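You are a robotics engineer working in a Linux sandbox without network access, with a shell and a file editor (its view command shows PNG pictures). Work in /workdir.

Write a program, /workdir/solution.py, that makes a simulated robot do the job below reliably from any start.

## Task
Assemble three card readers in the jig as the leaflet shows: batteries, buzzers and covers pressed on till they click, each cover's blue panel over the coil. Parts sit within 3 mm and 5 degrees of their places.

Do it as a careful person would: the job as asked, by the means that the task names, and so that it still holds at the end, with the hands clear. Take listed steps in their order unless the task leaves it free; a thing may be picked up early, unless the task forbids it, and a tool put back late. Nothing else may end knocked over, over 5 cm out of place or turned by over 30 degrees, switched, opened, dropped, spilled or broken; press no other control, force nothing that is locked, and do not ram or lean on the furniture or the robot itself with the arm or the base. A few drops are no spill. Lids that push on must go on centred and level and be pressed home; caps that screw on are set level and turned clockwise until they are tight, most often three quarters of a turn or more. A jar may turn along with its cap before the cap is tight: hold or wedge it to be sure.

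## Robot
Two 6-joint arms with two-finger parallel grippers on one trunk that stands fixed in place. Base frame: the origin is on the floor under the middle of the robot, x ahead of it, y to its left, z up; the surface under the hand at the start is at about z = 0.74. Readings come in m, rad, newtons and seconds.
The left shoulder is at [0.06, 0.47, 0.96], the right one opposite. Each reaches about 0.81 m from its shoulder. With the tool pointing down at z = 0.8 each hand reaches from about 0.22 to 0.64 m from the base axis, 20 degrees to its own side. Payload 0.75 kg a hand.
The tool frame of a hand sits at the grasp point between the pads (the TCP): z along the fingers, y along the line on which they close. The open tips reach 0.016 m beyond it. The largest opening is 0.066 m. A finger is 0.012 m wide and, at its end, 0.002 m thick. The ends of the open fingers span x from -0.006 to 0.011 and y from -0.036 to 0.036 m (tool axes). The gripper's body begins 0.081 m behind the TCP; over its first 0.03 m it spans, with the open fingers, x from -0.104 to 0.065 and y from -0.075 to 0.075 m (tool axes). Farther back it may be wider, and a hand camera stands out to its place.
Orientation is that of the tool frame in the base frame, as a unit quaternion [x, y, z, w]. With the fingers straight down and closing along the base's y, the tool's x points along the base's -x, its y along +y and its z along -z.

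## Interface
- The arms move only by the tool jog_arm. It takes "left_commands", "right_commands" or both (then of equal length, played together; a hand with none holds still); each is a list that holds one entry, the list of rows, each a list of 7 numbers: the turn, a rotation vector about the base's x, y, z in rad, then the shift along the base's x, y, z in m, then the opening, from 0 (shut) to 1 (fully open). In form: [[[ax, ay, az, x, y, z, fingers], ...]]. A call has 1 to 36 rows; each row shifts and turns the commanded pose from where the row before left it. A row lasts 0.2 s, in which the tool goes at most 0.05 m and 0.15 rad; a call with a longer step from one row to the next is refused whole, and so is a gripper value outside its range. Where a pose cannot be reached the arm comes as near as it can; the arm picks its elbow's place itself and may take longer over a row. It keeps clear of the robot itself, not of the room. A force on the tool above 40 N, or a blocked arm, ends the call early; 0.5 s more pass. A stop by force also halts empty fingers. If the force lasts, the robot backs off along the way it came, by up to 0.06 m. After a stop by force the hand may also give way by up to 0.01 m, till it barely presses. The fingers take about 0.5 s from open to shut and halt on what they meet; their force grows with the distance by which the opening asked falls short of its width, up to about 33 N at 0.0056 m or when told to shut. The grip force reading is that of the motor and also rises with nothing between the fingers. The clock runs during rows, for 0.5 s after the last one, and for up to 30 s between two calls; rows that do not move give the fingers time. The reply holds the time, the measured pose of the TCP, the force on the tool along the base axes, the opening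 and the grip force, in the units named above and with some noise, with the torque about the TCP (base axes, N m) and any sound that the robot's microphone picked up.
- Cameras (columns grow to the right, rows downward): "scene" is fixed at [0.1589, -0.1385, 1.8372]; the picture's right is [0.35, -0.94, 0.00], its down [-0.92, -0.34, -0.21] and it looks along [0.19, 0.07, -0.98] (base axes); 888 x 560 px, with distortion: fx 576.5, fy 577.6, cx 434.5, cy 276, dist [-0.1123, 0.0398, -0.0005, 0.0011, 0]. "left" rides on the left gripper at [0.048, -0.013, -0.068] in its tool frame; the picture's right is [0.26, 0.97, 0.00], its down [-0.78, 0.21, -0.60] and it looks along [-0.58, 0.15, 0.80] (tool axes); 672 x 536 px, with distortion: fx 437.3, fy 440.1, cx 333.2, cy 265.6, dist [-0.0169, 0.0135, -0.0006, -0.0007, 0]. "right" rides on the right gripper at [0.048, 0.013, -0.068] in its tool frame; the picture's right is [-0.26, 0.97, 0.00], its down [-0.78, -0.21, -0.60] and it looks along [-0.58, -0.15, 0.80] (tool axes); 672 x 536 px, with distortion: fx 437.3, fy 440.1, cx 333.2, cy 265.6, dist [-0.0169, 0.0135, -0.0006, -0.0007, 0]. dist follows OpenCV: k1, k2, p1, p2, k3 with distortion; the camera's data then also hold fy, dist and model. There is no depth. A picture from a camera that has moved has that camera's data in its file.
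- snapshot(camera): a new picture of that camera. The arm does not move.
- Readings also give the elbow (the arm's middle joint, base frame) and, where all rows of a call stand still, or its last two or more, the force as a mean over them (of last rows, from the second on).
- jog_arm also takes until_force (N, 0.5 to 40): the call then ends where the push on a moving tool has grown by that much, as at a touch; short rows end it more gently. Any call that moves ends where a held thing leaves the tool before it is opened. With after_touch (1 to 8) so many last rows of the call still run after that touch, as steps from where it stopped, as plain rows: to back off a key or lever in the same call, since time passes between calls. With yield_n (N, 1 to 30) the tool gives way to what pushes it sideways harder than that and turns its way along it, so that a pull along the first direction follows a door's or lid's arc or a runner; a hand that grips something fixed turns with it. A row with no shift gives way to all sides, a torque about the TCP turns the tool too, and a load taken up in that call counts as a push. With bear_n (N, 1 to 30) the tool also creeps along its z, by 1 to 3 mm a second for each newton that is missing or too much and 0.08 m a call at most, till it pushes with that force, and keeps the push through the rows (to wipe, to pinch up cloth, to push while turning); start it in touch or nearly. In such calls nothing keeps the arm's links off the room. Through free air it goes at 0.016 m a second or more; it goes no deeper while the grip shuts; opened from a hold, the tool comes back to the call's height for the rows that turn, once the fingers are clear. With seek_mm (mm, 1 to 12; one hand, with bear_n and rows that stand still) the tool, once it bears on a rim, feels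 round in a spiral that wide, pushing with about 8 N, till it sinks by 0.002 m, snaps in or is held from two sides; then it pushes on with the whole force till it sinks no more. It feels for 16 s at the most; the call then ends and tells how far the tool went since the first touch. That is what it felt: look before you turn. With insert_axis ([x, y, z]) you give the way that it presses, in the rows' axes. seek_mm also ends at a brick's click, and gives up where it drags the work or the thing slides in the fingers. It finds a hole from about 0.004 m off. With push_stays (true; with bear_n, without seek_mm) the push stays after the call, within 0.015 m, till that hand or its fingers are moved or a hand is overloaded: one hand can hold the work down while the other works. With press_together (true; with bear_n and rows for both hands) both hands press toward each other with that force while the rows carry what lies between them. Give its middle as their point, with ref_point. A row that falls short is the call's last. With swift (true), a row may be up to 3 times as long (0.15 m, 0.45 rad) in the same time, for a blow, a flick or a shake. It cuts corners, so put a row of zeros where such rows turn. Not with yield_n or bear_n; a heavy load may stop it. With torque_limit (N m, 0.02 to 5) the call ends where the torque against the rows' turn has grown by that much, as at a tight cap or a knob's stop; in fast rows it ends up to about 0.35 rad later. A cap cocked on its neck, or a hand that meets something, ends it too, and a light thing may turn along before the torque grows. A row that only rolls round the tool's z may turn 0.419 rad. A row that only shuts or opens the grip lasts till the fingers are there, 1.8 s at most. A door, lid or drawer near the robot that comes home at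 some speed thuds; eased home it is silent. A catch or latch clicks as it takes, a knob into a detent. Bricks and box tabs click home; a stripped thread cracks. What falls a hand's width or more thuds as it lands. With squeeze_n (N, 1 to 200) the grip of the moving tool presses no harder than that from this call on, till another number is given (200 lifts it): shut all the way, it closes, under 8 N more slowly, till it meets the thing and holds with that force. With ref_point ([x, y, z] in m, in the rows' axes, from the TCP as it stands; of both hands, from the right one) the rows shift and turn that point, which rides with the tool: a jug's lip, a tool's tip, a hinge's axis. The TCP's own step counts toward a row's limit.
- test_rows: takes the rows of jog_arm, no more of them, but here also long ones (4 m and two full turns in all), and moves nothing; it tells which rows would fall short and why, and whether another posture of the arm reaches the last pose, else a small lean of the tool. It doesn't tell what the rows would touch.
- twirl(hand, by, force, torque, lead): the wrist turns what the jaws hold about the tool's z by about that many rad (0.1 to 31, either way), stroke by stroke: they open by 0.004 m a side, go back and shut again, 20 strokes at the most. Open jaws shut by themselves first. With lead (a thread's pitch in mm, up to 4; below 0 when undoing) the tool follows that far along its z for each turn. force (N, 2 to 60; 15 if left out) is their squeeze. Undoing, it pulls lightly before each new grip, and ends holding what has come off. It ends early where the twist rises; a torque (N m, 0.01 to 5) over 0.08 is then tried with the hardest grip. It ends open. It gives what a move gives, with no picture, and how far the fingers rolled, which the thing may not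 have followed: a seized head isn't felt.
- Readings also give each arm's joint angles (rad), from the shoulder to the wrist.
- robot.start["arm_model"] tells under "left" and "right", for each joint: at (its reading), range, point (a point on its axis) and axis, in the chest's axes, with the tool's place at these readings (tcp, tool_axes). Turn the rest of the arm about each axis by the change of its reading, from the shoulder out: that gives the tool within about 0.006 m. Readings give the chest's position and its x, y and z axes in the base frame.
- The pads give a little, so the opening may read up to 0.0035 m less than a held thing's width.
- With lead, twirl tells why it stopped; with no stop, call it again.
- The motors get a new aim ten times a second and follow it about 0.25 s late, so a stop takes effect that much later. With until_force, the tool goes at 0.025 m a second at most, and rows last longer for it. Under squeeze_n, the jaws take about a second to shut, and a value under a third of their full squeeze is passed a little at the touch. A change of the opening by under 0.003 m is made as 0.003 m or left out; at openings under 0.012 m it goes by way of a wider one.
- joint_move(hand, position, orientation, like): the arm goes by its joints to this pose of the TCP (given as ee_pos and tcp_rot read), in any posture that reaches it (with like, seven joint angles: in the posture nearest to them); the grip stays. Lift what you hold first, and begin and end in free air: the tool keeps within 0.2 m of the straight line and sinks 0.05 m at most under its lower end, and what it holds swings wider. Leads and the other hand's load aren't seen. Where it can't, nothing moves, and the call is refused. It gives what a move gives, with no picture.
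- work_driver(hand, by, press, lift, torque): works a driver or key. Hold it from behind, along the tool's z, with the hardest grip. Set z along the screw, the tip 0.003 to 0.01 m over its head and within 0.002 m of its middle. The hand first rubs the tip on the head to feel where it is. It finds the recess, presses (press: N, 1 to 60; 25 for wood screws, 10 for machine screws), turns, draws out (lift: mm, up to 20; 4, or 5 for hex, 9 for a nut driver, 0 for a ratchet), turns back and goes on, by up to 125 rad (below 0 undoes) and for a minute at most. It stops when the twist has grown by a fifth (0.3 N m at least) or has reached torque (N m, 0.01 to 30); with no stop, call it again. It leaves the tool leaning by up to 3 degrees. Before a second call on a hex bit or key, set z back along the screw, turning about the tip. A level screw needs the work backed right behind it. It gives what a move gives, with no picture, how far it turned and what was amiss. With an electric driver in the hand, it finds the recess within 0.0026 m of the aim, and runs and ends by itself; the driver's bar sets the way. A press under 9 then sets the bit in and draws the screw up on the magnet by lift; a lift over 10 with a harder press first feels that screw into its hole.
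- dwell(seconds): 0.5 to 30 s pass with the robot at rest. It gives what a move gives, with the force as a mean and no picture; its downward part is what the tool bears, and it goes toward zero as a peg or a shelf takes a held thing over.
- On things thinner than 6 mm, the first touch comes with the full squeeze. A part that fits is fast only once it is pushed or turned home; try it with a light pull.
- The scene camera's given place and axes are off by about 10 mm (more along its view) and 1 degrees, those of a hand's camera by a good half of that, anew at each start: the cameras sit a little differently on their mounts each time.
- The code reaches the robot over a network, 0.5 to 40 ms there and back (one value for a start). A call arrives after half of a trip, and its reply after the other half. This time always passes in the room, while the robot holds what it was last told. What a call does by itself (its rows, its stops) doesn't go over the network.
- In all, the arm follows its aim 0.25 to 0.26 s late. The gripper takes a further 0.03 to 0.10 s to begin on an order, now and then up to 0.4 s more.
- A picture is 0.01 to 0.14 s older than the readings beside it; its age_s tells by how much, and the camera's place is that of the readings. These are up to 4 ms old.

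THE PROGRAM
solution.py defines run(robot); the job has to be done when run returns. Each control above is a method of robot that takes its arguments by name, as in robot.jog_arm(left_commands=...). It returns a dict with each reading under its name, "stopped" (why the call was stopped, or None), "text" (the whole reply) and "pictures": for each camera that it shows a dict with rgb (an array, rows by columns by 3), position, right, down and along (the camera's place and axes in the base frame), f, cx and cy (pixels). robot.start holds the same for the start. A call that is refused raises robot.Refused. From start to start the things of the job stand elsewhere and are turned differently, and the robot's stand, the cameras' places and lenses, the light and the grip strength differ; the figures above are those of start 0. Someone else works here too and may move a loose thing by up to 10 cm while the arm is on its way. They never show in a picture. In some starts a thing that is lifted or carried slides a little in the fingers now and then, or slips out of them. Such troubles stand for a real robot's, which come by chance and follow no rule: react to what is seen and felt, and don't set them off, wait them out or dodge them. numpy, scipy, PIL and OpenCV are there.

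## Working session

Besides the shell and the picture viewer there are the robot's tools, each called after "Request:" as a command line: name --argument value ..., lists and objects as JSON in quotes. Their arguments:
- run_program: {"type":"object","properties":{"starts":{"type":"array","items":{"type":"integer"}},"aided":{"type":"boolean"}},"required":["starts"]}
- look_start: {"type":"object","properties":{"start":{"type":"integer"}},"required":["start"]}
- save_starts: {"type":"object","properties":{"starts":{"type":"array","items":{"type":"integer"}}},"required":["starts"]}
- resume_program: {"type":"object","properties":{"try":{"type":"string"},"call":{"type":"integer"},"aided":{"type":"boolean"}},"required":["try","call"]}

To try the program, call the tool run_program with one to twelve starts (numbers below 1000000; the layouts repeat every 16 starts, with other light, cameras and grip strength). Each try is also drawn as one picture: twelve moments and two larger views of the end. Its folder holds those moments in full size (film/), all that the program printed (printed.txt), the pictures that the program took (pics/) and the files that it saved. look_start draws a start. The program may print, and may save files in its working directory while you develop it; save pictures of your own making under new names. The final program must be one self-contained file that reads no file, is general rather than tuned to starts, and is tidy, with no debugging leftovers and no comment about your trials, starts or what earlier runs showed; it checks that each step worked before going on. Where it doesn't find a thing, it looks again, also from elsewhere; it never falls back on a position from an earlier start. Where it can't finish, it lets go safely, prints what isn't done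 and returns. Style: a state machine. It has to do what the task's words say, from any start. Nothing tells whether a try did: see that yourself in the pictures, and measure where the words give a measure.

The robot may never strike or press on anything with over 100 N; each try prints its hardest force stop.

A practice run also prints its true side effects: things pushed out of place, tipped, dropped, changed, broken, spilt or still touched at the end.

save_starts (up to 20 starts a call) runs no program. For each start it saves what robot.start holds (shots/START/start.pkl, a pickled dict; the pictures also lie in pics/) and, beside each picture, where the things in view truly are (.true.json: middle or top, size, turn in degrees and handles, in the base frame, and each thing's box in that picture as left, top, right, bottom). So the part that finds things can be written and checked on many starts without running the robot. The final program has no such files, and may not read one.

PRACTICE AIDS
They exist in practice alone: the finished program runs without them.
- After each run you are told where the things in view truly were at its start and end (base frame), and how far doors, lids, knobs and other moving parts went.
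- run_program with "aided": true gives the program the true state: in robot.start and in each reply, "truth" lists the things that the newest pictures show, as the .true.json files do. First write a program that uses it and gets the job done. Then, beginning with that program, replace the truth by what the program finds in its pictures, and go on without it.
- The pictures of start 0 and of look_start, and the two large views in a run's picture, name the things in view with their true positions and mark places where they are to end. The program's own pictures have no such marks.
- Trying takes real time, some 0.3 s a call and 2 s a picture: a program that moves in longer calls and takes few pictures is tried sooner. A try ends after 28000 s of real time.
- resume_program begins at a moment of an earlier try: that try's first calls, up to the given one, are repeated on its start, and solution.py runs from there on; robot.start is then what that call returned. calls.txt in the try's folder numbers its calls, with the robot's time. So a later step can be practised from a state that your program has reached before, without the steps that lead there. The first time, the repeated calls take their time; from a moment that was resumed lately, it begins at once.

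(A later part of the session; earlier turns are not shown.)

```bash
cd /workdir; cat src/a_geo.py src/b_shape.py src/c_parts.py
```

```text
import cv2
import numpy as np
from scipy.spatial import ConvexHull
from scipy.spatial.transform import Rotation

MM = 0.001
DEG = np.pi / 180
TABLE_Z = 0.74
UP = np.array([0.0, 0.0, 1.0])


# ---------------------------------------------------------------- geometry

def spin(vector):
    return cv2.Rodrigues(np.array(vector, float))[0]


def rot_x(angle):
    return spin([angle, 0, 0])


def rot_y(angle):
    return spin([0, angle, 0])


def rot_z(angle):
    return spin([0, 0, angle])


def turn_of(matrix):
    return Rotation.from_matrix(matrix[:3, :3]).as_rotvec()


def frame(position=(0, 0, 0), rotation=None):
    pose = np.eye(4)
    pose[:3, 3] = position
    if rotation is not None:
        pose[:3, :3] = rotation
    return pose


def adjoint(pose):
    """Takes a small step (shift, turn) from the pose's own frame to its parent's."""
    rotation = pose[:3, :3]
    return np.block([[rotation, np.cross(pose[:3, 3], rotation.T).T], [np.zeros((3, 3)), rotation]])


def inv(pose):
    return frame(-pose[:3, :3].T @ pose[:3, 3], pose[:3, :3].T)


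def carry(pose, points):
    return np.asarray(points) @ pose[:3, :3].T + pose[:3, 3]


def step(six):
    return frame(six[:3], spin(six[3:]))


def six_of(pose):
    return np.r_[pose[:3, 3], turn_of(pose)]


def pose_error(pose, goal):
    """The shift and the turn, in the parent's axes, that take a pose to a goal."""
    return np.r_[goal[:3, 3] - pose[:3, 3], turn_of(goal[:3, :3] @ pose[:3, :3].T)]


def shifted(pose, shift):
    return frame(pose[:3, 3] + shift, pose[:3, :3])


def levelled(pose):
    return frame(pose[:3, 3], rot_z(yaw_of(pose)))


def spread_of(shift, turn):
    """Six standard deviations from millimetres and degrees, each given as one number or three."""
    return np.r_[np.broadcast_to(shift, 3) * MM, np.broadcast_to(turn, 3) * DEG]


def yaw_of(pose):
    return np.arctan2(pose[1, 0] - pose[0, 1], pose[0, 0] + pose[1, 1])


def tilt_of(pose):
    return np.arccos(np.clip(pose[2, 2], -1, 1))


def wrap(angle, period=2 * np.pi):
    return (angle + period / 2) % period - period / 2


def norm(vector):
    return np.linalg.norm(vector, axis=-1)


def unit(vector):
    return vector / np.maximum(norm(vector), 1e-12)[..., None]


# ------------------------------------------------------------------ shapes

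PAINTS = {
    'table': (170, 142, 118), 'grey': (152, 152, 158), 'gold': (175, 140, 60), 'white': (225, 222, 220),
    'navy': (62, 80, 135), 'blue': (72, 115, 180), 'sky': (115, 175, 222), 'yellow': (215, 190, 45),
    'green': (155, 170, 110), 'pale': (185, 192, 165), 'black': (48, 46, 48), 'finger': (48, 46, 46),
    'mat': (48, 45, 58), 'shade': (120, 120, 126),
}
PAINT_INDEX = {name: i for i, name in enumerate(PAINTS)}
PAINT_RGB = np.array(list(PAINTS.values()), float)


def rect(x0, x1, y0, y1):
    return np.array([[x0, y0], [x1, y0], [x1, y1], [x0, y1]], float)


def rounded(x0, x1, y0, y1, radius, steps=4):
    centres = rect(x0 + radius, x1 - radius, y0 + radius, y1 - radius)
    angles = np.pi * (1 + np.arange(4)[:, None] / 2 + np.linspace(0, 0.5, steps + 1))
    return (centres[:, None] + radius * np.stack([np.cos(angles), np.sin(angles)], -1)).reshape(-1, 2)


def circle(x, y, radius, steps=24):
    angles = np.arange(steps) * 2 * np.pi / steps
    return np.c_[x + radius * np.cos(angles), y + radius * np.sin(angles)]


class Shape:
    """A union of convex prisms, given in mm, with the edges that a camera can see."""

    def __init__(self):
        self.planes, self.paints, self.edges, self.sides, self.corners = [], [], [], [], []

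    def prism(self, paint, outline, z0, z1, top=None, edges=True, flat=False):
        count = len(outline)
        low = np.c_[outline, np.full(count, z0)] * MM
        high = np.c_[outline if top is None else top, np.full(count, z1)] * MM
        low_next, high_next = np.roll(low, -1, 0), np.roll(high, -1, 0)
        walls = unit(np.cross(low_next - low + high_next - high, high - low))
        self.planes.append(np.vstack([np.c_[walls, (walls * low).sum(1)], [*UP, z1 * MM], [*-UP, -z0 * MM]]))
        self.paints.append(PAINT_INDEX[paint])
        self.corners.append(np.vstack([low, high]))
        if edges:
            ups = np.tile(UP, (count, 1))
            self.edges.append(np.stack([high, high_next], 1))
            self.sides.append(np.stack([walls, ups], 1))
            if not flat:
                self.edges += [np.stack([low, low_next], 1), np.stack([low, high], 1)]
                self.sides += [np.stack([walls, -ups], 1), np.stack([walls, np.roll(walls, 1, 0)], 1)]
        return self

    def box(self, paint, x0, x1, y0, y1, z0, z1):
        return self.prism(paint, rect(*sorted((x0, x1)), *sorted((y0, y1))), z0, z1)

    def wall(self, paint, x0, x1, y0, y1, z0, z1, slope, cuts):
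        """A box whose top `slope` mm are drawn in by `cuts` on its four sides."""
        outer = np.array([x0, x1, y0, y1], float)
        inner = outer + np.array(cuts) * np.sign([x1 - x0, x0 - x1, y1 - y0, y0 - y1])
        outlines = [rect(*sorted(o[:2]), *sorted(o[2:])) for o in (outer, inner)]
        return self.prism(paint, outlines[0], z0, z1 - slope).prism(paint, outlines[0], z1 - slope, z1, outlines[1])

    def mark(self, paint, outline, z):
        return self.prism(paint, outline, z - 0.02, z + 0.03, flat=True)

    def done(self):
        self.starts = np.cumsum([0] + [len(p) for p in self.planes[:-1]])
        self.solid_of = np.repeat(np.arange(len(self.planes)), [len(p) for p in self.planes])
        self.planes = np.vstack(self.planes).astype(np.float32)
        self.paints = np.array(self.paints)
        self.edges, self.sides = np.vstack(self.edges), np.vstack(self.sides)
        corners = np.vstack(self.corners)
        self.low, self.high = corners.min(0), corners.max(0)
        self.middle, self.radius = (self.low + self.high) / 2, norm(self.high - self.low) / 2
        return self

    def distance(self, points, enough=0.02):
        """The least distance of some points from the shape, below zero inside it; never too great."""
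        outside = norm(points - np.clip(points, self.low, self.high))
        near = points[outside < enough]
        if len(near) == 0:
            return outside.min()
        heights = self.planes[:, :3] @ near.T - self.planes[:, 3:]
        return min(np.maximum.reduceat(heights, self.starts).min(), enough)

    def cast(self, origin, rays):
        """Depth, paint and normal of the first hit of each ray; the depth is infinite at a miss."""
        depth, paint, normal = np.full(len(rays), np.inf), np.zeros(len(rays), int), np.zeros((len(rays), 3))
        with np.errstate(divide='ignore', invalid='ignore'):
            a, b = (self.low - origin) / rays, (self.high - origin) / rays
            near = np.flatnonzero(np.minimum(a, b).max(1) <= np.maximum(a, b).min(1))
            if len(near) == 0:
                return depth, paint, normal
            rate = self.planes[:, :3] @ rays[near].T.astype(np.float32)
            reach = (self.planes[:, 3] - self.planes[:, :3] @ origin).astype(np.float32)[:, None] / rate
        entering = np.where(rate < 0, reach, np.float32(-9))
        leaving = np.where(rate >= 0, reach, np.float32(9))
        ends = np.r_[self.starts[1:], len(self.planes)]
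        enter = np.array([entering[a:b].max(0) for a, b in zip(self.starts, ends)])
        leave = np.array([leaving[a:b].min(0) for a, b in zip(self.starts, ends)])
        enter[~((enter <= leave) & (leave > 0))] = np.inf
        solid = enter.argmin(0)
        entering[self.solid_of[:, None] != solid] = -99
        depth[near] = np.maximum(enter.min(0), 0)
        paint[near] = self.paints[solid]
        normal[near] = self.planes[entering.argmax(0), :3]
        return depth, paint, normal

    def outline(self, eye, spacing):
        """Edge numbers and fractions along them of points on the creases and silhouettes seen from `eye`."""
        facing = np.einsum('esk,ek->es', self.sides, eye - self.edges.mean(1)) > 0
        crease = (self.sides[:, 0] * self.sides[:, 1]).sum(1) < np.cos(25 * DEG)
        shown = np.flatnonzero((facing[:, 0] != facing[:, 1]) | (facing.all(1) & crease))
        lengths = norm(self.edges[shown, 1] - self.edges[shown, 0])
        counts = np.diff(np.floor(np.r_[0, np.cumsum(lengths)] / spacing)).astype(int)
        edge = np.repeat(shown, counts)
        rank = np.arange(len(edge)) - np.repeat(np.cumsum(counts) - counts, counts)
        return edge, (rank + 0.5) / np.repeat(counts, counts)

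    def along(self, edge, fraction):
        start, span = self.edges[edge, 0], self.edges[edge, 1] - self.edges[edge, 0]
        return start + fraction[:, None] * span, unit(span)


# Part frames: x to the right, y toward the coil end, z up from the underside; mm.

NEST_PITCH = 90
PAD_TOP = 17


def jig_shape():
    shape = Shape().wall('blue', -135, 135, -75, 75, 0, 12, 1, (1, 1, 1, 1))
    for x in (-NEST_PITCH, 0, NEST_PITCH):
        shape.box('white', x - 20, x + 20, -46, 46, 12, PAD_TOP)
        shape.wall('yellow', x - 5, x + 5, -61.9, -49.9, 12, 23, 2.5, (1.5,) * 4)
        for a in (-1, 1):
            for b in (-1, 1):
                shape.wall('white', x + a * 27.6, x + a * 32.6, b * 40, b * 61.6, 12, 23, 2.8, (1.7,) * 4)
                shape.wall('white', x + a * 14, x + a * 32.6, b * 56.6, b * 61.6, 12, 23, 2.8, (1.7,) * 4)
    return shape.done()


def chassis_shape():
    shape, rim = Shape(), rounded(-27, 27, -56, 56, 4)
    shape.prism('grey', np.vstack([[[-27, -49], [27, -49]], rim[10:]]), 0.3, 8.9)
    shape.prism('grey', np.vstack([rim[:5], [[-6.1, -56], [-6.1, -49], [-27, -49]]]), 0.3, 8.9)
    shape.prism('grey', np.vstack([rim[5:10], [[27, -49], [6.1, -49], [6.1, -56]]]), 0.3, 8.9)
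    shape.box('grey', -15.85, 15.85, -1.85, 45.9, 8.9, 11.9)
    tall, low = (8.9, 18, 1.7, (0.95,) * 4), (8.9, 13.9, 1.5, (0.72,) * 4)
    shape.wall('grey', -24.4, 24.4, 50.65, 53.4, *tall).wall('grey', -24.4, -21.65, 38, 53.4, *tall)
    shape.wall('grey', 11.65, 24.4, 34.65, 53.4, *tall)
    for k in (-1, 1):
        shape.wall('grey', k * 21.65, k * 24.4, -9.4, 2.85, *tall).wall('grey', k * 10.1, k * 24.4, -9.4, -6.65, *tall)
        shape.wall('grey', -12.5 + k * 9.6, -12.5 + k * 11.7, -48.8, -11.4, *low)
        shape.wall('grey', -24.2, -0.8, -30.1 + k * 16.6, -30.1 + k * 18.7, *low)
        shape.wall('grey', k * 12.15, k * 24.4, -53.4, -50.4, 8.9, 14.4, 1.5, (0.9,) * 4)
        shape.mark('gold', rect(-15.5, -9.5, -32.1 + k * 11, -28.1 + k * 11), 8.9)
    shape.prism('grey', circle(12.5, -32.05, 10.85), 8.9, 14.1).mark('shade', circle(12.5, -32.05, 8.4), 14.1)
    return shape.done()


def board_shape():
    def oval(a, b):
        ring = circle(0, 0, 1)
        return np.sign(ring) * np.abs(ring) ** 0.78 * [a, b] + [-4.75, 14.35]

    shape = Shape()
    for paint, z0, z1 in (('black', 0, 2.6), ('green', 2.6, 4.4)):
        shape.box(paint, -21, 21, -28, 12, z0, z1).box(paint, -21, 11.05, 12, 28, z0, z1)
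    shape.prism('black', oval(13.35, 10.25), 4.4, 10.3).mark('pale', oval(10.15, 7.1), 10.3)
    shape.box('black', -12.2, -3.45, -18.4, -9.5, 4.4, 6.2).box('black', 9.5, 16.45, -0.5, 4.5, 4.4, 5.7)
    return shape.box('black', 7.2, 12.9, -20.9, -16.9, 4.4, 5.8).done()


def battery_shape():
    body = rect(-9, 9, -16, 16)
    return Shape().prism('sky', rect(-7.8, 7.8, -14.8, 14.8), 0, 1.45, body).prism('sky', body, 1.45, 14).done()


def buzzer_shape():
    shape = Shape().prism('black', circle(0, 0, 7, 32), 0, 1.5, circle(0, 0, 8, 32))
    return shape.prism('black', circle(0, 0, 8, 32), 1.5, 14).mark('gold', circle(0, 0, 1.7, 12), 14).done()


def cover_shape():
    shape = Shape().prism('white', rounded(-27, 27, -56, 56, 4), 0.2, 21)
    shape.mark('navy', rounded(-21.9, 21.9, 11.35, 51.2, 3.9), 21)
    for y in (-26, -30, -34, -38):
        shape.mark('black', rect(6.05, 19.05, y - 0.6, y + 0.6), 21)
    return shape.done()


def leaflet_shape():
    return Shape().prism('white', rect(-210, 210, -60, -55), 0.5, 295, rect(-210, 210, 19, 24)).done()


def finger_section(opening, back):
    """The outline of one finger, `back` mm behind its tip, in the tool's frame."""
    return rect(-1.53 - 0.36 * back, 8.5 + 0.2 * back, opening / 2 + 0.1 * back, opening / 2 + 1.67 + 0.43 * back)


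def fingers_shape(opening):
    shape = Shape()
    for side in (1, -1):
        tip, middle, root = ((finger_section(opening / MM, back) * [1, side])[::side] for back in (0, 46, 66))
        shape.prism('finger', middle, -30, 16, tip).prism('finger', root, -50, -30, middle, edges=False)
    return shape.done()


SHAPES = {'jig': jig_shape(), 'leaflet': leaflet_shape(), 'chassis': chassis_shape(), 'board': board_shape(),
          'battery': battery_shape(), 'buzzer': buzzer_shape(), 'cover': cover_shape()}
```

```bash
cd /workdir; cat src/d_view.py src/e_kin.py src/f_find.py; cat dev/rp.py dev/rec.py dev/u5.py dev/sub.py; cat pl build.py
```

```text
# ------------------------------------------------------------------ vision

CONTRAST = np.array([[0.33, 0.34, 0.33], [0.9, 0.0, -0.9], [-0.6, 1.2, -0.6]], np.float32)


class View:
    """A picture with its lens. `pose` is the camera's frame (right, down, along) in the base frame."""

    def __init__(self, picture):
        self.rgb = np.ascontiguousarray(picture['rgb'])
        self.size = np.array(self.rgb.shape[1::-1])
        self.focal = np.array([picture['f'], picture.get('fy', picture['f'])])
        self.centre = np.array([picture['cx'], picture['cy']])
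        self.dist = np.array(picture.get('dist', np.zeros(5)), float)
        axes = np.array([picture['right'], picture['down'], picture['along']]).T
        self.given = frame(picture['position'], Rotation.from_matrix(axes).as_matrix())
        self.pose = self.given
        smooth = cv2.GaussianBlur(self.rgb.astype(np.float32), (0, 0), 0.7)
        self.tones = smooth @ CONTRAST.T * np.float32(130 / max(np.percentile(smooth[::4, ::4].mean(2), 70), 40))

    def pixels(self, points):
        """Pixels of points given in the camera's frame."""
        flat = np.clip(points[..., :2] / np.maximum(points[..., 2:], 1e-4), -1.3, 1.3)
        x, y = flat[..., 0], flat[..., 1]
        k1, k2, p1, p2, k3 = self.dist
        r2 = x * x + y * y
        gain = 1 + r2 * (k1 + r2 * (k2 + r2 * k3))
        bent = np.stack([x * gain + 2 * p1 * x * y + p2 * (r2 + 2 * x * x),
                         y * gain + p1 * (r2 + 2 * y * y) + 2 * p2 * x * y], -1)
        return bent * self.focal + self.centre

    def rays(self, pixels):
        """Rays of unit depth through pixels, in the camera's frame."""
        lens = np.array([[self.focal[0], 0, self.centre[0]], [0, self.focal[1], self.centre[1]], [0, 0, 1]])
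        flat = cv2.undistortPoints(np.array(pixels, float).reshape(-1, 1, 2), lens, self.dist)[:, 0]
        return np.c_[flat, np.ones(len(flat))]

    def inside(self, pixels, border=0):
        return ((pixels >= border) & (pixels <= self.size - 1 - border)).all(-1)

    def on_plane(self, pixels, z):
        rays = self.rays(pixels) @ self.pose[:3, :3].T
        return self.pose[:3, 3] + rays * ((z - self.pose[2, 3]) / np.minimum(rays[:, 2], -1e-3))[:, None]


def first_hits(scene, rays):
    """Casts camera rays into a scene: a list of (shape, its pose in the camera's frame)."""
    depth, paint = np.full(len(rays), np.inf), np.zeros(len(rays), int)
    normal, owner = np.zeros((len(rays), 3)), np.full(len(rays), -1)
    for number, (shape, pose) in enumerate(scene):
        d, p, n = shape.cast(inv(pose)[:3, 3], rays @ pose[:3, :3])
        closer = d < depth
        depth[closer], paint[closer], owner[closer] = d[closer], p[closer], number
        normal[closer] = n[closer] @ pose[:3, :3].T
    return depth, paint, normal, owner


class Outline:
    """Points on the visible edges of one shape of a scene, with the change of tone expected across each."""

    def __init__(self, view, scene, number, pitch=6.0, margin=5.0):
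        shape, pose = scene[number]
        eye = inv(pose)[:3, 3]
        distance = max(norm(np.clip(eye, shape.low, shape.high) - eye), 0.05)
        edge, fraction = shape.outline(eye, pitch * distance / view.focal[0])
        points, tangents = shape.along(edge, fraction)
        seen = carry(pose, points)
        keep = (seen[:, 2] > 0.015) & view.inside(view.pixels(seen), 4)
        edge, fraction, points, tangents, seen = (a[keep] for a in (edge, fraction, points, tangents, seen))
        across = np.c_[self.normals(view, pose, points, tangents) / view.focal, np.zeros(len(points))]
        rays = seen / seen[:, 2:]
        hits = first_hits(scene, np.vstack([rays - 0.6 * across, rays + 0.6 * across]))
        depth, paint, normal, owner = (a.reshape(2, len(points), *a.shape[1:]) for a in hits)
        up = view.pose[2, :3]
        normal[owner < 0] = up
        tone = PAINT_RGB[paint] * (0.74 + 0.26 * (normal @ up))[..., None]
        with np.errstate(invalid='ignore'):
            drop = np.nan_to_num(depth - depth.min(0), posinf=1.0)
        tone *= np.where(drop > 0.002, 0.88, 1.0)[..., None]
        change = (tone[1] - tone[0]) @ CONTRAST.T
        slack = 0.0006 + 0.006 * seen[:, 2]
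        keep = (depth.min(0) > seen[:, 2] - 2 * slack) & (norm(change) > 8)
        keep &= ((owner == number) & (np.abs(depth - seen[:, 2]) < 2 * slack)).any(0)
        others = [item for k, item in enumerate(scene) if k != number]
        if others and margin:
            for offset in ((1, 0), (-1, 0), (0, 1), (0, -1)):
                near = first_hits(others, rays[keep] + np.r_[margin * np.array(offset) / view.focal, 0])[0]
                keep[keep] = near > seen[keep, 2] - 0.004
        self.edge, self.fraction = edge[keep], fraction[keep]
        self.points, self.tangents, self.change = points[keep], tangents[keep], change[keep]
        self.open_air = (owner < 0).any(0)[keep]

    @staticmethod
    def normals(view, pose, points, tangents):
        way = unit(view.pixels(carry(pose, points + 1e-4 * tangents)) - view.pixels(carry(pose, points)))
        return np.c_[way[:, 1], -way[:, 0]]

    def responses(self, view, pose, reach):
        """How well the picture shows each edge at whole pixel offsets across it."""
        pixels = view.pixels(carry(pose, self.points))
        normals = self.normals(view, pose, self.points, self.tangents)
        offsets = np.arange(-reach - 2, reach + 3)
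        grid = pixels[:, None] + offsets[:, None] * normals[:, None]
        sideways = np.c_[-normals[:, 1], normals[:, 0]][:, None]
        profile = sum(cv2.remap(view.tones, (grid + k * sideways).astype(np.float32), None, cv2.INTER_LINEAR,
                                borderMode=cv2.BORDER_REPLICATE) for k in (-1.5, 0, 1.5)) / 3
        slope = (profile[:, 2:] - profile[:, :-2]) / 2
        agreement = (slope * unit(self.change)[:, None]).sum(-1)
        response = np.maximum(agreement, 0) * np.sqrt(np.maximum(agreement, 0) / (norm(slope) + 1e-6))
        return pixels, normals, response

    def match(self, view, pose, reach):
        """The nearest fitting edge of the picture for each point: pixels, normals and weights."""
        if len(self.points) == 0:
            return np.zeros((0, 2)), np.zeros((0, 2)), np.zeros(0)
        pixels, normals, response = self.responses(view, pose, reach)
        before, here, after = response[:, :-2], response[:, 1:-1], response[:, 2:]
        offsets = np.arange(-reach, reach + 1)
        expected = np.clip(0.22 * norm(self.change), 4, 25)[:, None]
        merit = np.minimum(here / expected, 1 + 0.15 * here / expected) * ((here >= before) & (here > after))
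        best = (merit * np.exp(-0.5 * (offsets / (0.8 * reach)) ** 2)).argmax(1)
        rows = np.arange(len(best))
        a, b, c = before[rows, best], here[rows, best], after[rows, best]
        offset = offsets[best] + np.clip(0.5 * (a - c) / np.minimum(a - 2 * b + c, -1e-6), -0.5, 0.5)
        weight = np.clip((b - 1.5) / 8, 0, 1) * np.clip(merit[rows, best] * 2 - 0.3, 0, 1)
        return pixels + offset[:, None] * normals, normals, weight


def edge_terms(view, pose, points, found, normals):
    """Distances in pixels from projected points to their edges, and their rates for a step in the shape's frame."""
    seen = carry(pose, points)
    miss = ((view.pixels(seen) - found) * normals).sum(1)
    pull = normals * view.focal / seen[:, 2:]
    pull = np.c_[pull, -(pull * seen[:, :2]).sum(1) / seen[:, 2]] @ pose[:3, :3]
    return miss, np.c_[pull, np.cross(points, pull)]



# -------------------------------------------------------------- kinematics

UPPER_ARM = np.array([0.0596, 0.0, 0.3])
FOREARM, HAND_LENGTH = 0.3, 0.1997
UPPER_LENGTH, UPPER_BEND = norm(UPPER_ARM), np.arctan2(UPPER_ARM[0], UPPER_ARM[2])
JOINT_SLOTS = [0, 1, 3, 4, 5, 6]
JOINT_SIGNS = {'left': np.array([-1, 1, 1, -1, 1, -1]), 'right': np.ones(6)}
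JOINT_LOW = np.array([-3.0, -1.75, 0.44, -2.9, 0.3, -2.98])
JOINT_HIGH = np.array([3.0, 1.195, 2.7, 2.9, 2.13, 2.98])
AIM_LOW = np.array([-3.04, -1.79, 0.28, -2.94, 0.15, -3.04])
AIM_HIGH = np.array([3.04, 1.218, 2.76, 2.96, 2.19, 3.04])


class Kinematics:
    """One arm: waist, shoulder, elbow and a spherical wrist."""

    def __init__(self, shoulder):
        self.shoulder = np.array(shoulder, float)

    def links(self, joints):
        """The tool's pose, and a point on and the direction of each joint's axis."""
        waist = rot_z(joints[0])
        upper, fore = waist @ rot_y(joints[1]), waist @ rot_y(joints[1] + joints[2])
        hand = fore @ rot_z(joints[3]) @ rot_y(joints[4])
        elbow = self.shoulder + upper @ UPPER_ARM
        wrist = elbow + FOREARM * fore[:, 2]
        tool = frame(wrist + HAND_LENGTH * hand[:, 2], hand @ rot_z(joints[5]))
        points = np.array([self.shoulder, self.shoulder, elbow, wrist, wrist, wrist])
        return tool, points, np.array([UP, waist[:, 1], waist[:, 1], fore[:, 2], hand[:, 1], hand[:, 2]])

    def tool(self, joints):
        return self.links(joints)[0]

    def jacobian(self, joints, point=None):
        """Velocity of a point that rides with the tool, and the tool's spin, per joint; base axes."""
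        tool, points, axes = self.links(joints)
        return np.vstack([np.cross(axes, (tool[:3, 3] if point is None else point) - points).T, axes.T])

    def solve(self, poses):
        """The joints for one pose of the tool or many, elbow up; out of reach, the elbow is straight."""
        reach = poses[..., :3, 3] - HAND_LENGTH * poses[..., :3, 2] - self.shoulder
        waist = np.arctan2(reach[..., 1], reach[..., 0])
        cosine = (norm(reach) ** 2 - UPPER_LENGTH ** 2 - FOREARM ** 2) / (2 * UPPER_LENGTH * FOREARM)
        bend = np.arccos(np.clip(cosine, -1, 1))
        lean = np.arctan2(norm(reach[..., :2]), reach[..., 2])
        lean = lean - np.arctan2(FOREARM * np.sin(bend), UPPER_LENGTH + FOREARM * np.cos(bend))
        around, down = waist[..., None], (lean + bend)[..., None]
        outward = np.cos(around) * poses[..., 0, :3] + np.sin(around) * poses[..., 1, :3]
        y = np.cos(around) * poses[..., 1, :3] - np.sin(around) * poses[..., 0, :3]
        x = np.cos(down) * outward - np.sin(down) * poses[..., 2, :3]
        z = np.sin(down) * outward + np.cos(down) * poses[..., 2, :3]
        return np.stack([waist, lean - UPPER_BEND, bend + UPPER_BEND, np.arctan2(y[..., 2], x[..., 2]),
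                         np.arccos(np.clip(z[..., 2], -1, 1)), np.arctan2(z[..., 1], -z[..., 0])], -1)


def hand_down(yaw=0.0, pitch=0.0, roll=0.0):
    """Fingers down and the camera toward -x; leaned so that they point toward +x by `pitch`, then rolled and turned."""
    return rot_z(yaw) @ rot_x(roll) @ rot_y(np.pi - pitch)


# Lightness, redness and blueness as log ratios to the bench's colour: means, then spreads.
COLOURS = {
    'table': ((-0.08, 0.0, 0.0), (0.25, 0.05, 0.06)),
    'grey': ((-0.12, -0.14, 0.19), (0.28, 0.04, 0.05)),
    'white': ((0.36, -0.12, 0.14), (0.14, 0.04, 0.05)),
    'navy': ((-0.5, -0.36, 0.6), (0.25, 0.08, 0.10)),
    'blue': ((-0.2, -0.5, 0.53), (0.25, 0.08, 0.09)),
    'sky': ((0.15, -0.52, 0.39), (0.22, 0.09, 0.07)),
    'yellow': ((0.1, 0.02, -0.7), (0.35, 0.08, 0.3)),
    'green': ((0.1, -0.19, -0.14), (0.3, 0.06, 0.11)),
    'black': ((-1.0, -0.1, 0.17), (0.3, 0.07, 0.12)),
}
LOOKS_LIKE = {'grey': ['grey'], 'shade': ['grey'], 'white': ['white', 'grey'], 'gold': ['yellow', 'table'],
              'navy': ['navy', 'blue'], 'blue': ['blue', 'navy'], 'sky': ['sky'], 'yellow': ['yellow'],
              'green': ['green'], 'pale': ['green'], 'black': ['black']}
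KEY_PAINT = {'jig': 'blue', 'chassis': 'grey', 'board': 'green', 'battery': 'sky', 'buzzer': 'black', 'cover': 'white'}
CELL = {'jig': 4 * MM, 'chassis': 2 * MM, 'board': 1.5 * MM, 'battery': MM, 'buzzer': MM, 'cover': 2 * MM}


def colour_features(rgb):
    logs = np.log(cv2.GaussianBlur(rgb.astype(np.float32), (0, 0), 1.1) + 6)
    return np.dstack([logs[..., 1], logs[..., 0] - logs[..., 1], logs[..., 2] - logs[..., 1]])


def bench_colour(features, known=None):
    light, red, blue = features[::3, ::3].reshape(-1, 3).T
    wood = (red - blue > 0.17) & (red - blue < 0.7) & (red > 0.03) & (blue < -0.03) & (light > 4.2)
    if wood.mean() < (0.002 if known is None else 0.12):
        return np.array([4.9, 0.14, -0.17]) if known is None else known
    return np.array([np.percentile(light[wood], 60), np.median(red[wood]), np.median(blue[wood])])


def colour_chances(features, bench):
    """For each colour class a map of how likely each pixel belongs to it."""
    relative = features - bench.astype(np.float32)
    odds = {}
    for name, (mean, spread) in COLOURS.items():
        square = cv2.transform(((relative - np.float32(mean)) / np.float32(spread)) ** 2, np.ones((1, 3), np.float32))
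        odds[name] = (1 + square / 8) ** -5.5 / np.float32(np.prod(spread))
    total = sum(odds.values()) + np.float32(0.3)
    return {name: value / total for name, value in odds.items()}


def fill_shape(image, shape, pose, to_pixels, values=None):
    """Paints the solids of a shape into an image, from the lowest up."""
    points = carry(pose, np.vstack(shape.corners))
    bounds = np.cumsum([0] + [len(c) for c in shape.corners])
    pixels = np.round(np.clip(to_pixels(points), -3000, 3000) * 8).astype(np.int32)
    for k in np.argsort(np.maximum.reduceat(points[:, 2], bounds[:-1]), kind='stable'):
        hull = cv2.convexHull(pixels[bounds[k]:bounds[k + 1]])
        cv2.fillConvexPoly(image, hull, 1 if values is None else int(values[k]), 8, 3)
    return image


class Plan:
    """A picture's colour classes, laid out on a level plane."""

    def __init__(self, view, low, high, z, cell):
        self.view, self.low, self.z, self.cell = view, np.array(low), z, cell
        xs, ys = (np.arange(a, b, cell) for a, b in zip(low, high))
        points = carry(inv(view.pose), np.dstack([*np.meshgrid(xs, ys), np.full((len(ys), len(xs)), z)]))
        self.grid = view.pixels(points).astype(np.float32)
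        self.shown = (self.lay(view.clear, 0) > 0.9) & (points[..., 2] > 0.02)
        self.maps = {}

    def lay(self, image, outside):
        return cv2.remap(image, self.grid, None, cv2.INTER_LINEAR, borderValue=outside)

    def chance(self, classes):
        """+1 where the picture shows one of these classes, -1 where it shows another, 0 where it is hidden."""
        key = tuple(classes)
        if key not in self.maps:
            chance = sum(self.view.chances[name] * weight for name, weight in zip(classes, (1, 0.7)))
            self.maps[key] = (2 * self.lay(chance, 0) - 1) * self.shown
        return self.maps[key]

    def stencil(self, shape, pose, grounds):
        """The parts of a shape's picture on this plane, centred on its origin: (classes, mask) pairs."""
        eye, edge = self.view.pose[:3, 3], max(2, round(0.005 / self.cell))

        def to_cells(points):
            flat = eye + (points - eye) * ((self.z - eye[2]) / np.minimum(points[:, 2:] - eye[2], -0.01))
            return (flat[:, :2] - pose[:2, 3]) / self.cell

        half = int(min(np.abs(to_cells(carry(pose, np.vstack(shape.corners)))).max(), 70)) + edge + 2
        image = np.zeros((2 * half + 1,) * 2, np.uint8)
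        fill_shape(image, shape, pose, lambda points: to_cells(points) + half, shape.paints + 1)
        body = (image > 0).astype(np.uint8)
        ring = cv2.dilate(body, np.ones((2 * edge + 1,) * 2, np.uint8)) > body
        groups = {}
        for name, classes in LOOKS_LIKE.items():
            groups[tuple(classes)] = groups.get(tuple(classes), False) | (image == PAINT_INDEX[name] + 1)
        return [(classes, mask) for classes, mask in groups.items() if mask.any()] + [(grounds, ring)], half

    def scores(self, shape, pose, grounds, box):
        """How well the shape, turned as in `pose`, fits with its origin on each cell of a box of the plane."""
        parts, half = self.stencil(shape, pose, grounds)
        total, weights = 0, 0
        for classes, mask in parts:
            padded = np.pad(self.chance(classes), half)[box[1]:box[3] + 2 * half, box[0]:box[2] + 2 * half]
            weight = mask.sum() ** 0.6
            total = total + weight / mask.sum() * cv2.matchTemplate(padded, mask.astype(np.float32), cv2.TM_CCORR)
            weights += weight
        return total / weights


def candidates(view, kind, low, high, rest, yaws, grounds=('table',), least=0.25):
    """Poses in an area, best first, at which the picture's colours fit a part that lies as `rest` says."""
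    shape, cell = SHAPES[kind], CELL[kind]
    top = carry(rest, np.vstack(shape.corners))[:, 2]
    size = np.sort(shape.high - shape.low)
    plan = Plan(view, np.array(low) - size[2] / 2, np.array(high) + size[2] / 2, (top.min() + 2 * top.max()) / 3, cell)
    width = int(0.7 * size[1] / cell) | 1
    dense = cv2.blur(np.maximum(plan.chance(LOOKS_LIKE[KEY_PAINT[kind]]), 0), (width, width))
    count, _, boxes, centres = cv2.connectedComponentsWithStats((dense > 0.25).astype(np.uint8))
    found = []
    for (x, y, w, h, _), centre in zip(boxes[1:], centres[1:]):
        box = [max(x - width, 0), max(y - width, 0), min(x + w + width, dense.shape[1]),
               min(y + h + width, dense.shape[0])]
        turned = [frame(np.r_[plan.low + centre * cell, 0], rot_z(yaw)) @ rest for yaw in yaws]
        scores = np.array([plan.scores(shape, pose, grounds, box) for pose in turned])
        for _ in range(3):
            k, row, column = np.unravel_index(scores.argmax(), scores.shape)
            if scores[k, row, column] < least:
                break
            place = plan.low + (np.array([column, row]) + box[:2]) * cell
            if np.all((place > low) & (place < high)):
                found.append((scores[k, row, column], frame(np.r_[place, rest[2, 3]], turned[k][:3, :3])))
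            scores[:, max(row - width, 0):row + width + 1, max(column - width, 0):column + width + 1] = -1
    return sorted(found, key=lambda item: -item[0])
exec(open('/workdir/dev/tools.py').read())
import io
_G=globals()
def mmdeg(e): return np.asarray(e)*([1e3]*3+[1/DEG]*3)
_CELLS=np.dstack(np.meshgrid(*(np.arange(a,b,MAP_CELL) for a,b in zip(AREA_LOW,AREA_HIGH))))
class _U(pickle.Unpickler):
    def persistent_load(s,p):
        k,v=p
        return {'cls':lambda:_G[v],'shape':lambda:SHAPES[v],'robot':lambda:None,'planner':lambda:None,'cells':lambda:_CELLS,'unseen':lambda:np.ones(_CELLS.shape[:2])}[k]()
class Run:
    def __init__(s,name):
        s.dir=glob.glob(f'/workdir/runs/{name}')[0]; d=pickle.load(open(s.dir+'/log.pkl','rb')); s.log=d['log']; s.start=d['start']; s.end=d['end']
        s.by={e['n']:e for e in s.log}; s.snaps=[e['n'] for e in s.log if e['kind']=='snapshot']
        s.files=sorted([f for f in glob.glob(s.dir+'/pics/*.png') if int(os.path.basename(f).split('_')[0])>0],key=lambda f:int(os.path.basename(f).split('_')[0]))[-len(s.snaps):]
    def job(s,n):
        j=_U(io.BytesIO(s.by[n]['dump'] if n else s.end)).load(); return j
    def pic(s,n):
        e=s.by[n]; h=e['args']['camera']; p=dict(e['reply']['pictures'][h]); p['rgb']=cv2.imread(s.files[s.snaps.index(n)])[:,:,::-1].copy(); return h,p
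    def sight(s,n):
        j=s.job(n); h,p=s.pic(n); w=j.world; arm=w.arms[h=='right']; S=Sight(w,arm,p); S.job=j; return S
def overlay(S,things=None,f=1,poses=None,crop=None,flip=False):
    items=[]
    for k,th in enumerate(things or S.world.things):
        if S.shows(th):
            P=S.in_camera(th.pose) if poses is None else poses[k]
            o=Outline(S.view,[(th.shape,P)]+S.scene(th),0); px=S.view.pixels(carry(P,o.points))
            if len(px)==0: continue
            fo,no,w=o.match(S.view,P,3); ok=(np.abs(((fo-px)*no).sum(1))<1.2)&(w>0.1)
            items+=[(px[ok],(0,255,0)),(px[~ok],(0,0,255))]
    return draw(S.view,items,f,crop,flip)
def truth_at(R,n):
    for k in range(n,0,-1):
        t=R.by[k]['reply'].get('truth')
        if t: return t
    return R.start.get('truth',[])
def errs(j,T):
    out=[]
    for th in j.world.things:
        tt=[t for t in T if KIND.get(t['name'])==th.kind]
        if not tt or isinstance(th.parent,Arm): continue
        d=[norm(np.array(t['centre'][:2])-th.pose[:2,3]) for t in tt]; t=tt[np.argmin(d)]
        if min(d)>0.03: continue
        sd=np.sqrt(np.diag(th.belief.doubt(th.links(frame(th.pose[:3,3])))))
        out.append('%s %+.0f,%+.0f,%+.1f (%.1f,%.1f)'%(th.kind[:4],*(th.pose[:2,3]-t['centre'][:2])*1e3,(th.pose[2,3]-t['foot_top_z'][0])*1e3,sd[0]*1e3,sd[1]*1e3))
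    return out
def readq(r,h):
    K=KS[h]; joints=np.array(r[f'{h}_joint angles'])[JOINT_SLOTS]*JOINT_SIGNS[h]; told=toolpose(r,h); w=np.repeat([6.0,0.5],3)
    J=K.jacobian(joints)*w[:,None]; e=pose_error(K.tool(joints),told)*w
    return joints+np.linalg.solve(J.T@J+np.eye(6),J.T@e)
def motions(R):
    cmd={}; last={}; out=[]
    for e in R.log:
        a=e['args']
        if e['kind']=='joint_move':
            h=a['hand']; cmd[h]=frame(a['position'],Rotation.from_quat(a['orientation']).as_matrix()); last[h]=(KS[h].solve(cmd[h]),readq(e['reply'],h))
        elif e['kind']=='jog_arm':
            h='left' if 'left_commands' in a else 'right'; rows=np.array(a[h+'_commands'][0]); path=[]
            if h not in cmd: continue
            for r in rows: cmd[h]=frame(cmd[h][:3,3]+r[3:6],spin(r[:3])@cmd[h][:3,:3]); path.append(KS[h].solve(cmd[h]))
            q=readq(e['reply'],h); out.append(dict(n=e['n'],h=h,state=e['state'],rows=len(rows),path=np.array(path),aim=path[-1],q=q,aim0=last[h][0],q0=last[h][1],t=e['reply']['t'],grip=rows[-1,6])); last[h]=(path[-1],q)
    return out


# ======== dev recorder (not part of the final file)
import pickle, io, time, traceback, builtins
_G=globals()
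_LOG=io.StringIO()
def print(*a,**k): builtins.print(*a,file=_LOG)
np.set_printoptions(precision=1,suppress=True,linewidth=220,floatmode='fixed')
def mmdeg(e): return np.asarray(e)*([1e3]*3+[1/DEG]*3)
class _P(pickle.Pickler):
    def persistent_id(s,o):
        if isinstance(o,type) and _G.get(o.__name__) is o and o.__name__ not in ('Rotation',): return ('cls',o.__name__)
        if isinstance(o,Shape):
            for k,v in SHAPES.items():
                if v is o: return ('shape',k)
        if isinstance(o,Rec): return ('robot',0)
        if isinstance(o,Planner): return ('planner',0)
        if isinstance(o,np.ndarray) and o.ndim==3 and o.shape[2]==2 and o.size>20000: return ('cells',0)
        if isinstance(o,tuple) and len(o)==2 and isinstance(o[0],np.ndarray) and o[0].dtype==bool: return ('planner',0)
        if isinstance(o,np.ndarray) and o.ndim==2 and o.size>20000 and o.dtype==float: return ('unseen',0)
def _dump(o):
    b=io.BytesIO(); _P(b).dump(o); return b.getvalue()
class Rec:
    def __init__(s,r): s._r=r; s.start=r.start; s._log=[]; s._n=0; s._t=0; s._job=None; s._truth=None; s._state=''
    def __getattr__(s,name):
        f=getattr(s._r,name)
        if name=='Refused' or not callable(f): return f
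        def call(**k):
            dump=_dump(s._job) if name=='snapshot' else None
            rep=f(**k); s._n+=1; s._t=rep.get('t',s._t); s._truth=rep.get('truth',s._truth)
            r={a:b for a,b in rep.items() if a not in('pictures','arm_model')}
            r['pictures']={c:{a:b for a,b in p.items() if a!='rgb'} for c,p in (rep.get('pictures') or {}).items()}
            s._log.append(dict(n=s._n,kind=name,args=k,reply=r,dump=dump,state=s._state))
            odd=[l for l in rep['text'].splitlines() if not l.startswith(('t:','left_','right_','chest','truth','taken')) and 'joints allow' not in l and not l.startswith('stops so far')]
            if odd or rep.get('stopped'): print('    #%d'%s._n,rep.get('stopped'),odd)
            return rep
        return call
_R=[None]
def _wrap(cls,name,after=None,before=None):
    f=getattr(cls,name)
    def g(self,*a,**k):
        c=before(self,*a,**k) if before else None
        r=f(self,*a,**k)
        if after: after(self,r,c,*a,**k)
        return r
    g.__name__=name; setattr(cls,name,g)
def _nm(t): return '%s(%.0f,%.0f)'%(t.kind[:4],*(t.pose[:2,3]*1e3))
def _st(name):
    def b(self):
        R=_R[0]; R._state=name; m=self.move; x=''
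        if name=='approach': x='%s %s pitch %.0f -> %s cost %.1f'%(m.arm.name,_nm(m.part),np.degrees(np.arcsin(-m.grasp.held[2,0])),('nest %d'%m.seat.nest) if m.seat else 'spot %s'%(m.spot[:2,3]*1e3),m.cost)
        if name!='choose': print('[#%d %.0fs cpu%.0f] %s %s'%(R._n,R._t,time.process_time(),name.upper(),x),flush=True)
    _wrap(Job,name,before=b)
for _n in STATES_DEV:
    if hasattr(Job,_n): _st(_n)
_wrap(Arm,'lower',before=lambda s,*a,**k:_R[0]._n,after=lambda s,r,c,g,p,*a,**k:print('    lower %d h%.1f'%(_R[0]._n-c,r*1e3),mmdeg(s.error(g,p))))
_wrap(Arm,'line',after=lambda s,r,c,*a,**k:print('    line',mmdeg(s.error(a[-1],TIP))))
def _lean(s,r,c,j,p,f):
    seat=_R[0]._job.move.seat
    if not seat: return print('    drag',carry(s.pose,p)*1e3,np.array(_R[0]._log[-1]['reply'][s.name+'_force']))
    print('    lean %.0f'%abs(f[2]),(carry(inv(seat.pose)@s.pose,p)*1e3-(0 if s.held else np.array(PRESS_POINTS[seat.kind]))),np.array(_R[0]._log[-1]['reply'][s.name+'_force']),'b%.0f'%s.borne,f[:2]@seat.pose[:2,:2])
_wrap(Arm,'lean',after=_lean)
_wrap(Seat,'offset',after=lambda s,r,c,p:print('    offset',mmdeg(six_of(inv(s.like(p))@p))))
_wrap(Arm,'open',after=lambda s,r,c,w:print('    open %.1f -> %.1f'%(w*1e3,s.width*1e3)) if w==0 or abs(w-s.width)>0.001 else None)
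def _acc(s,r,c,t,fit):
    s.__dict__.setdefault('_notes',[]).append('%s q%.2f s%.0f'%(t.kind[:4],fit.quality,fit.surprise))
    if isinstance(t.parent,Arm): print('    held #%d q%.2f n%d s%.0f'%(_R[0]._n,fit.quality,fit.count,fit.surprise),mmdeg(six_of(inv(c)@t.value)))
_wrap(Sight,'accept',before=lambda s,t,f:t.value.copy(),after=_acc)
_wrap(Sight,'measure',after=lambda s,r,c,t,*a,**k:None if r else print('    unseen #%d'%_R[0]._n,_nm(t)))
_wrap(Sight,'review',after=lambda s,r,c,*a,**k:print('    look #%d %s:'%(_R[0]._n,s.arm.name[0]),', '.join(s.__dict__.get('_notes',[]))))
_wrap(Sight,'examine',before=lambda s,*a:len(s.world.things),after=lambda s,r,c,*a:print('    new',_nm(s.world.things[c]),s._notes[-1]) if len(s.world.things)>c else None)
_wrap(World,'forget',before=lambda s,t:print('    forget',_nm(t)))
def run(robot):
    R=_R[0]=Rec(robot)
    try:
        if RESUME:
            import base64,zlib
            cells=np.dstack(np.meshgrid(*(np.arange(a,b,MAP_CELL) for a,b in zip(AREA_LOW,AREA_HIGH))))
            class U(pickle.Unpickler):
                def persistent_load(s,p):
                    k,v=p
                    return {'cls':lambda:_G[v],'shape':lambda:SHAPES[v],'robot':lambda:R,'planner':lambda:None,'cells':lambda:cells,'unseen':lambda:np.full(cells.shape[:2],0.1)}[k]()
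            j=R._job=U(io.BytesIO(zlib.decompress(base64.b64decode(RESUME[0])))).load(); R._n=RESUME[1]
            if '_upgrade' in _G: _upgrade(j)
            j.planner=Planner(j.world); j.survey=getattr(j,RESUME[2])
        else: R._job=Job(R)
        R._job.run()
    except BaseException:
        print(traceback.format_exc())
    print('END t=%.0f calls=%d cpu=%.0f'%(R._t,R._n,time.process_time()))
    text=_LOG.getvalue(); open('log.txt','w').write(text)
    builtins.print('\n'.join([l[:110] for l in text.splitlines() if l[0] not in ' ['][-8:]))
    pickle.dump(dict(log=R._log,start={k:v for k,v in robot.start.items()},end=_dump(R._job)),open('log.pkl','wb'))
exec(open('/workdir/dev/rp.py').read())
R=Run(sys.argv[1]); ims=[]
for n in map(int,sys.argv[2:]):
    S=R.sight(n); im=overlay(S); cv2.putText(im,str(n),(5,25),0,0.8,(0,0,255),2); ims.append(im)
grid(ims,3,'u5.png')
def sub(f,a,b):
    f='/workdir/'+f; s=open(f).read(); assert a in s,(f,a); open(f,'w').write(s.replace(a,b,1))
def between(f,a,b,new):
    """replace from the start of a up to the start of b"""
    f='/workdir/'+f; s=open(f).read(); i=s.index(a); j=s.index(b,i+1) if b else len(s); open(f,'w').write(s[:i]+new+s[j:])
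#!/bin/bash
# pl RUN : printed log without noise
f=$(ls -d /workdir/runs/$1)/log.txt; [ -f $f ] || f=$(dirname $f)/printed.txt
sed -E "s/,? ?'stops so far[^']*'//" $f | grep -v -E '^    #[0-9]+ None \[\]' | sed -E 's/ +/ /g; s/\[ /[/g; s/ cpu[0-9]+//'
import glob,sys,re,pickle,base64,zlib
src=''.join(open(f).read() for f in sorted(glob.glob('/workdir/src/*.py')))
if 'final' not in sys.argv:
    job=src[src.index('    # States'):]
    names=[n for n in re.findall(r'    def (\w+)\(self\):',job)]
    src+='\nSTATES_DEV=%r\nRESUME=None\n'%names+open('/workdir/dev/rec.py').read()
    for a in sys.argv[1:]:
        if a.startswith('resume='):
            run,n,state=a[7:].split(':'); d=pickle.load(open(f'/workdir/runs/{run}/log.pkl','rb'))
            e=[e for e in d['log'] if e['n']==int(n)][0]
            src+='\nRESUME=(%r,%r,%r)\n'%(base64.b64encode(zlib.compress(e['dump'])),int(n)-1,state)
        else: src+='\n'+open(a).read()
open('/workdir/solution.py','w').write(src)
compile(src,'s','exec'); print('built',len(src.splitlines()),'lines')
```

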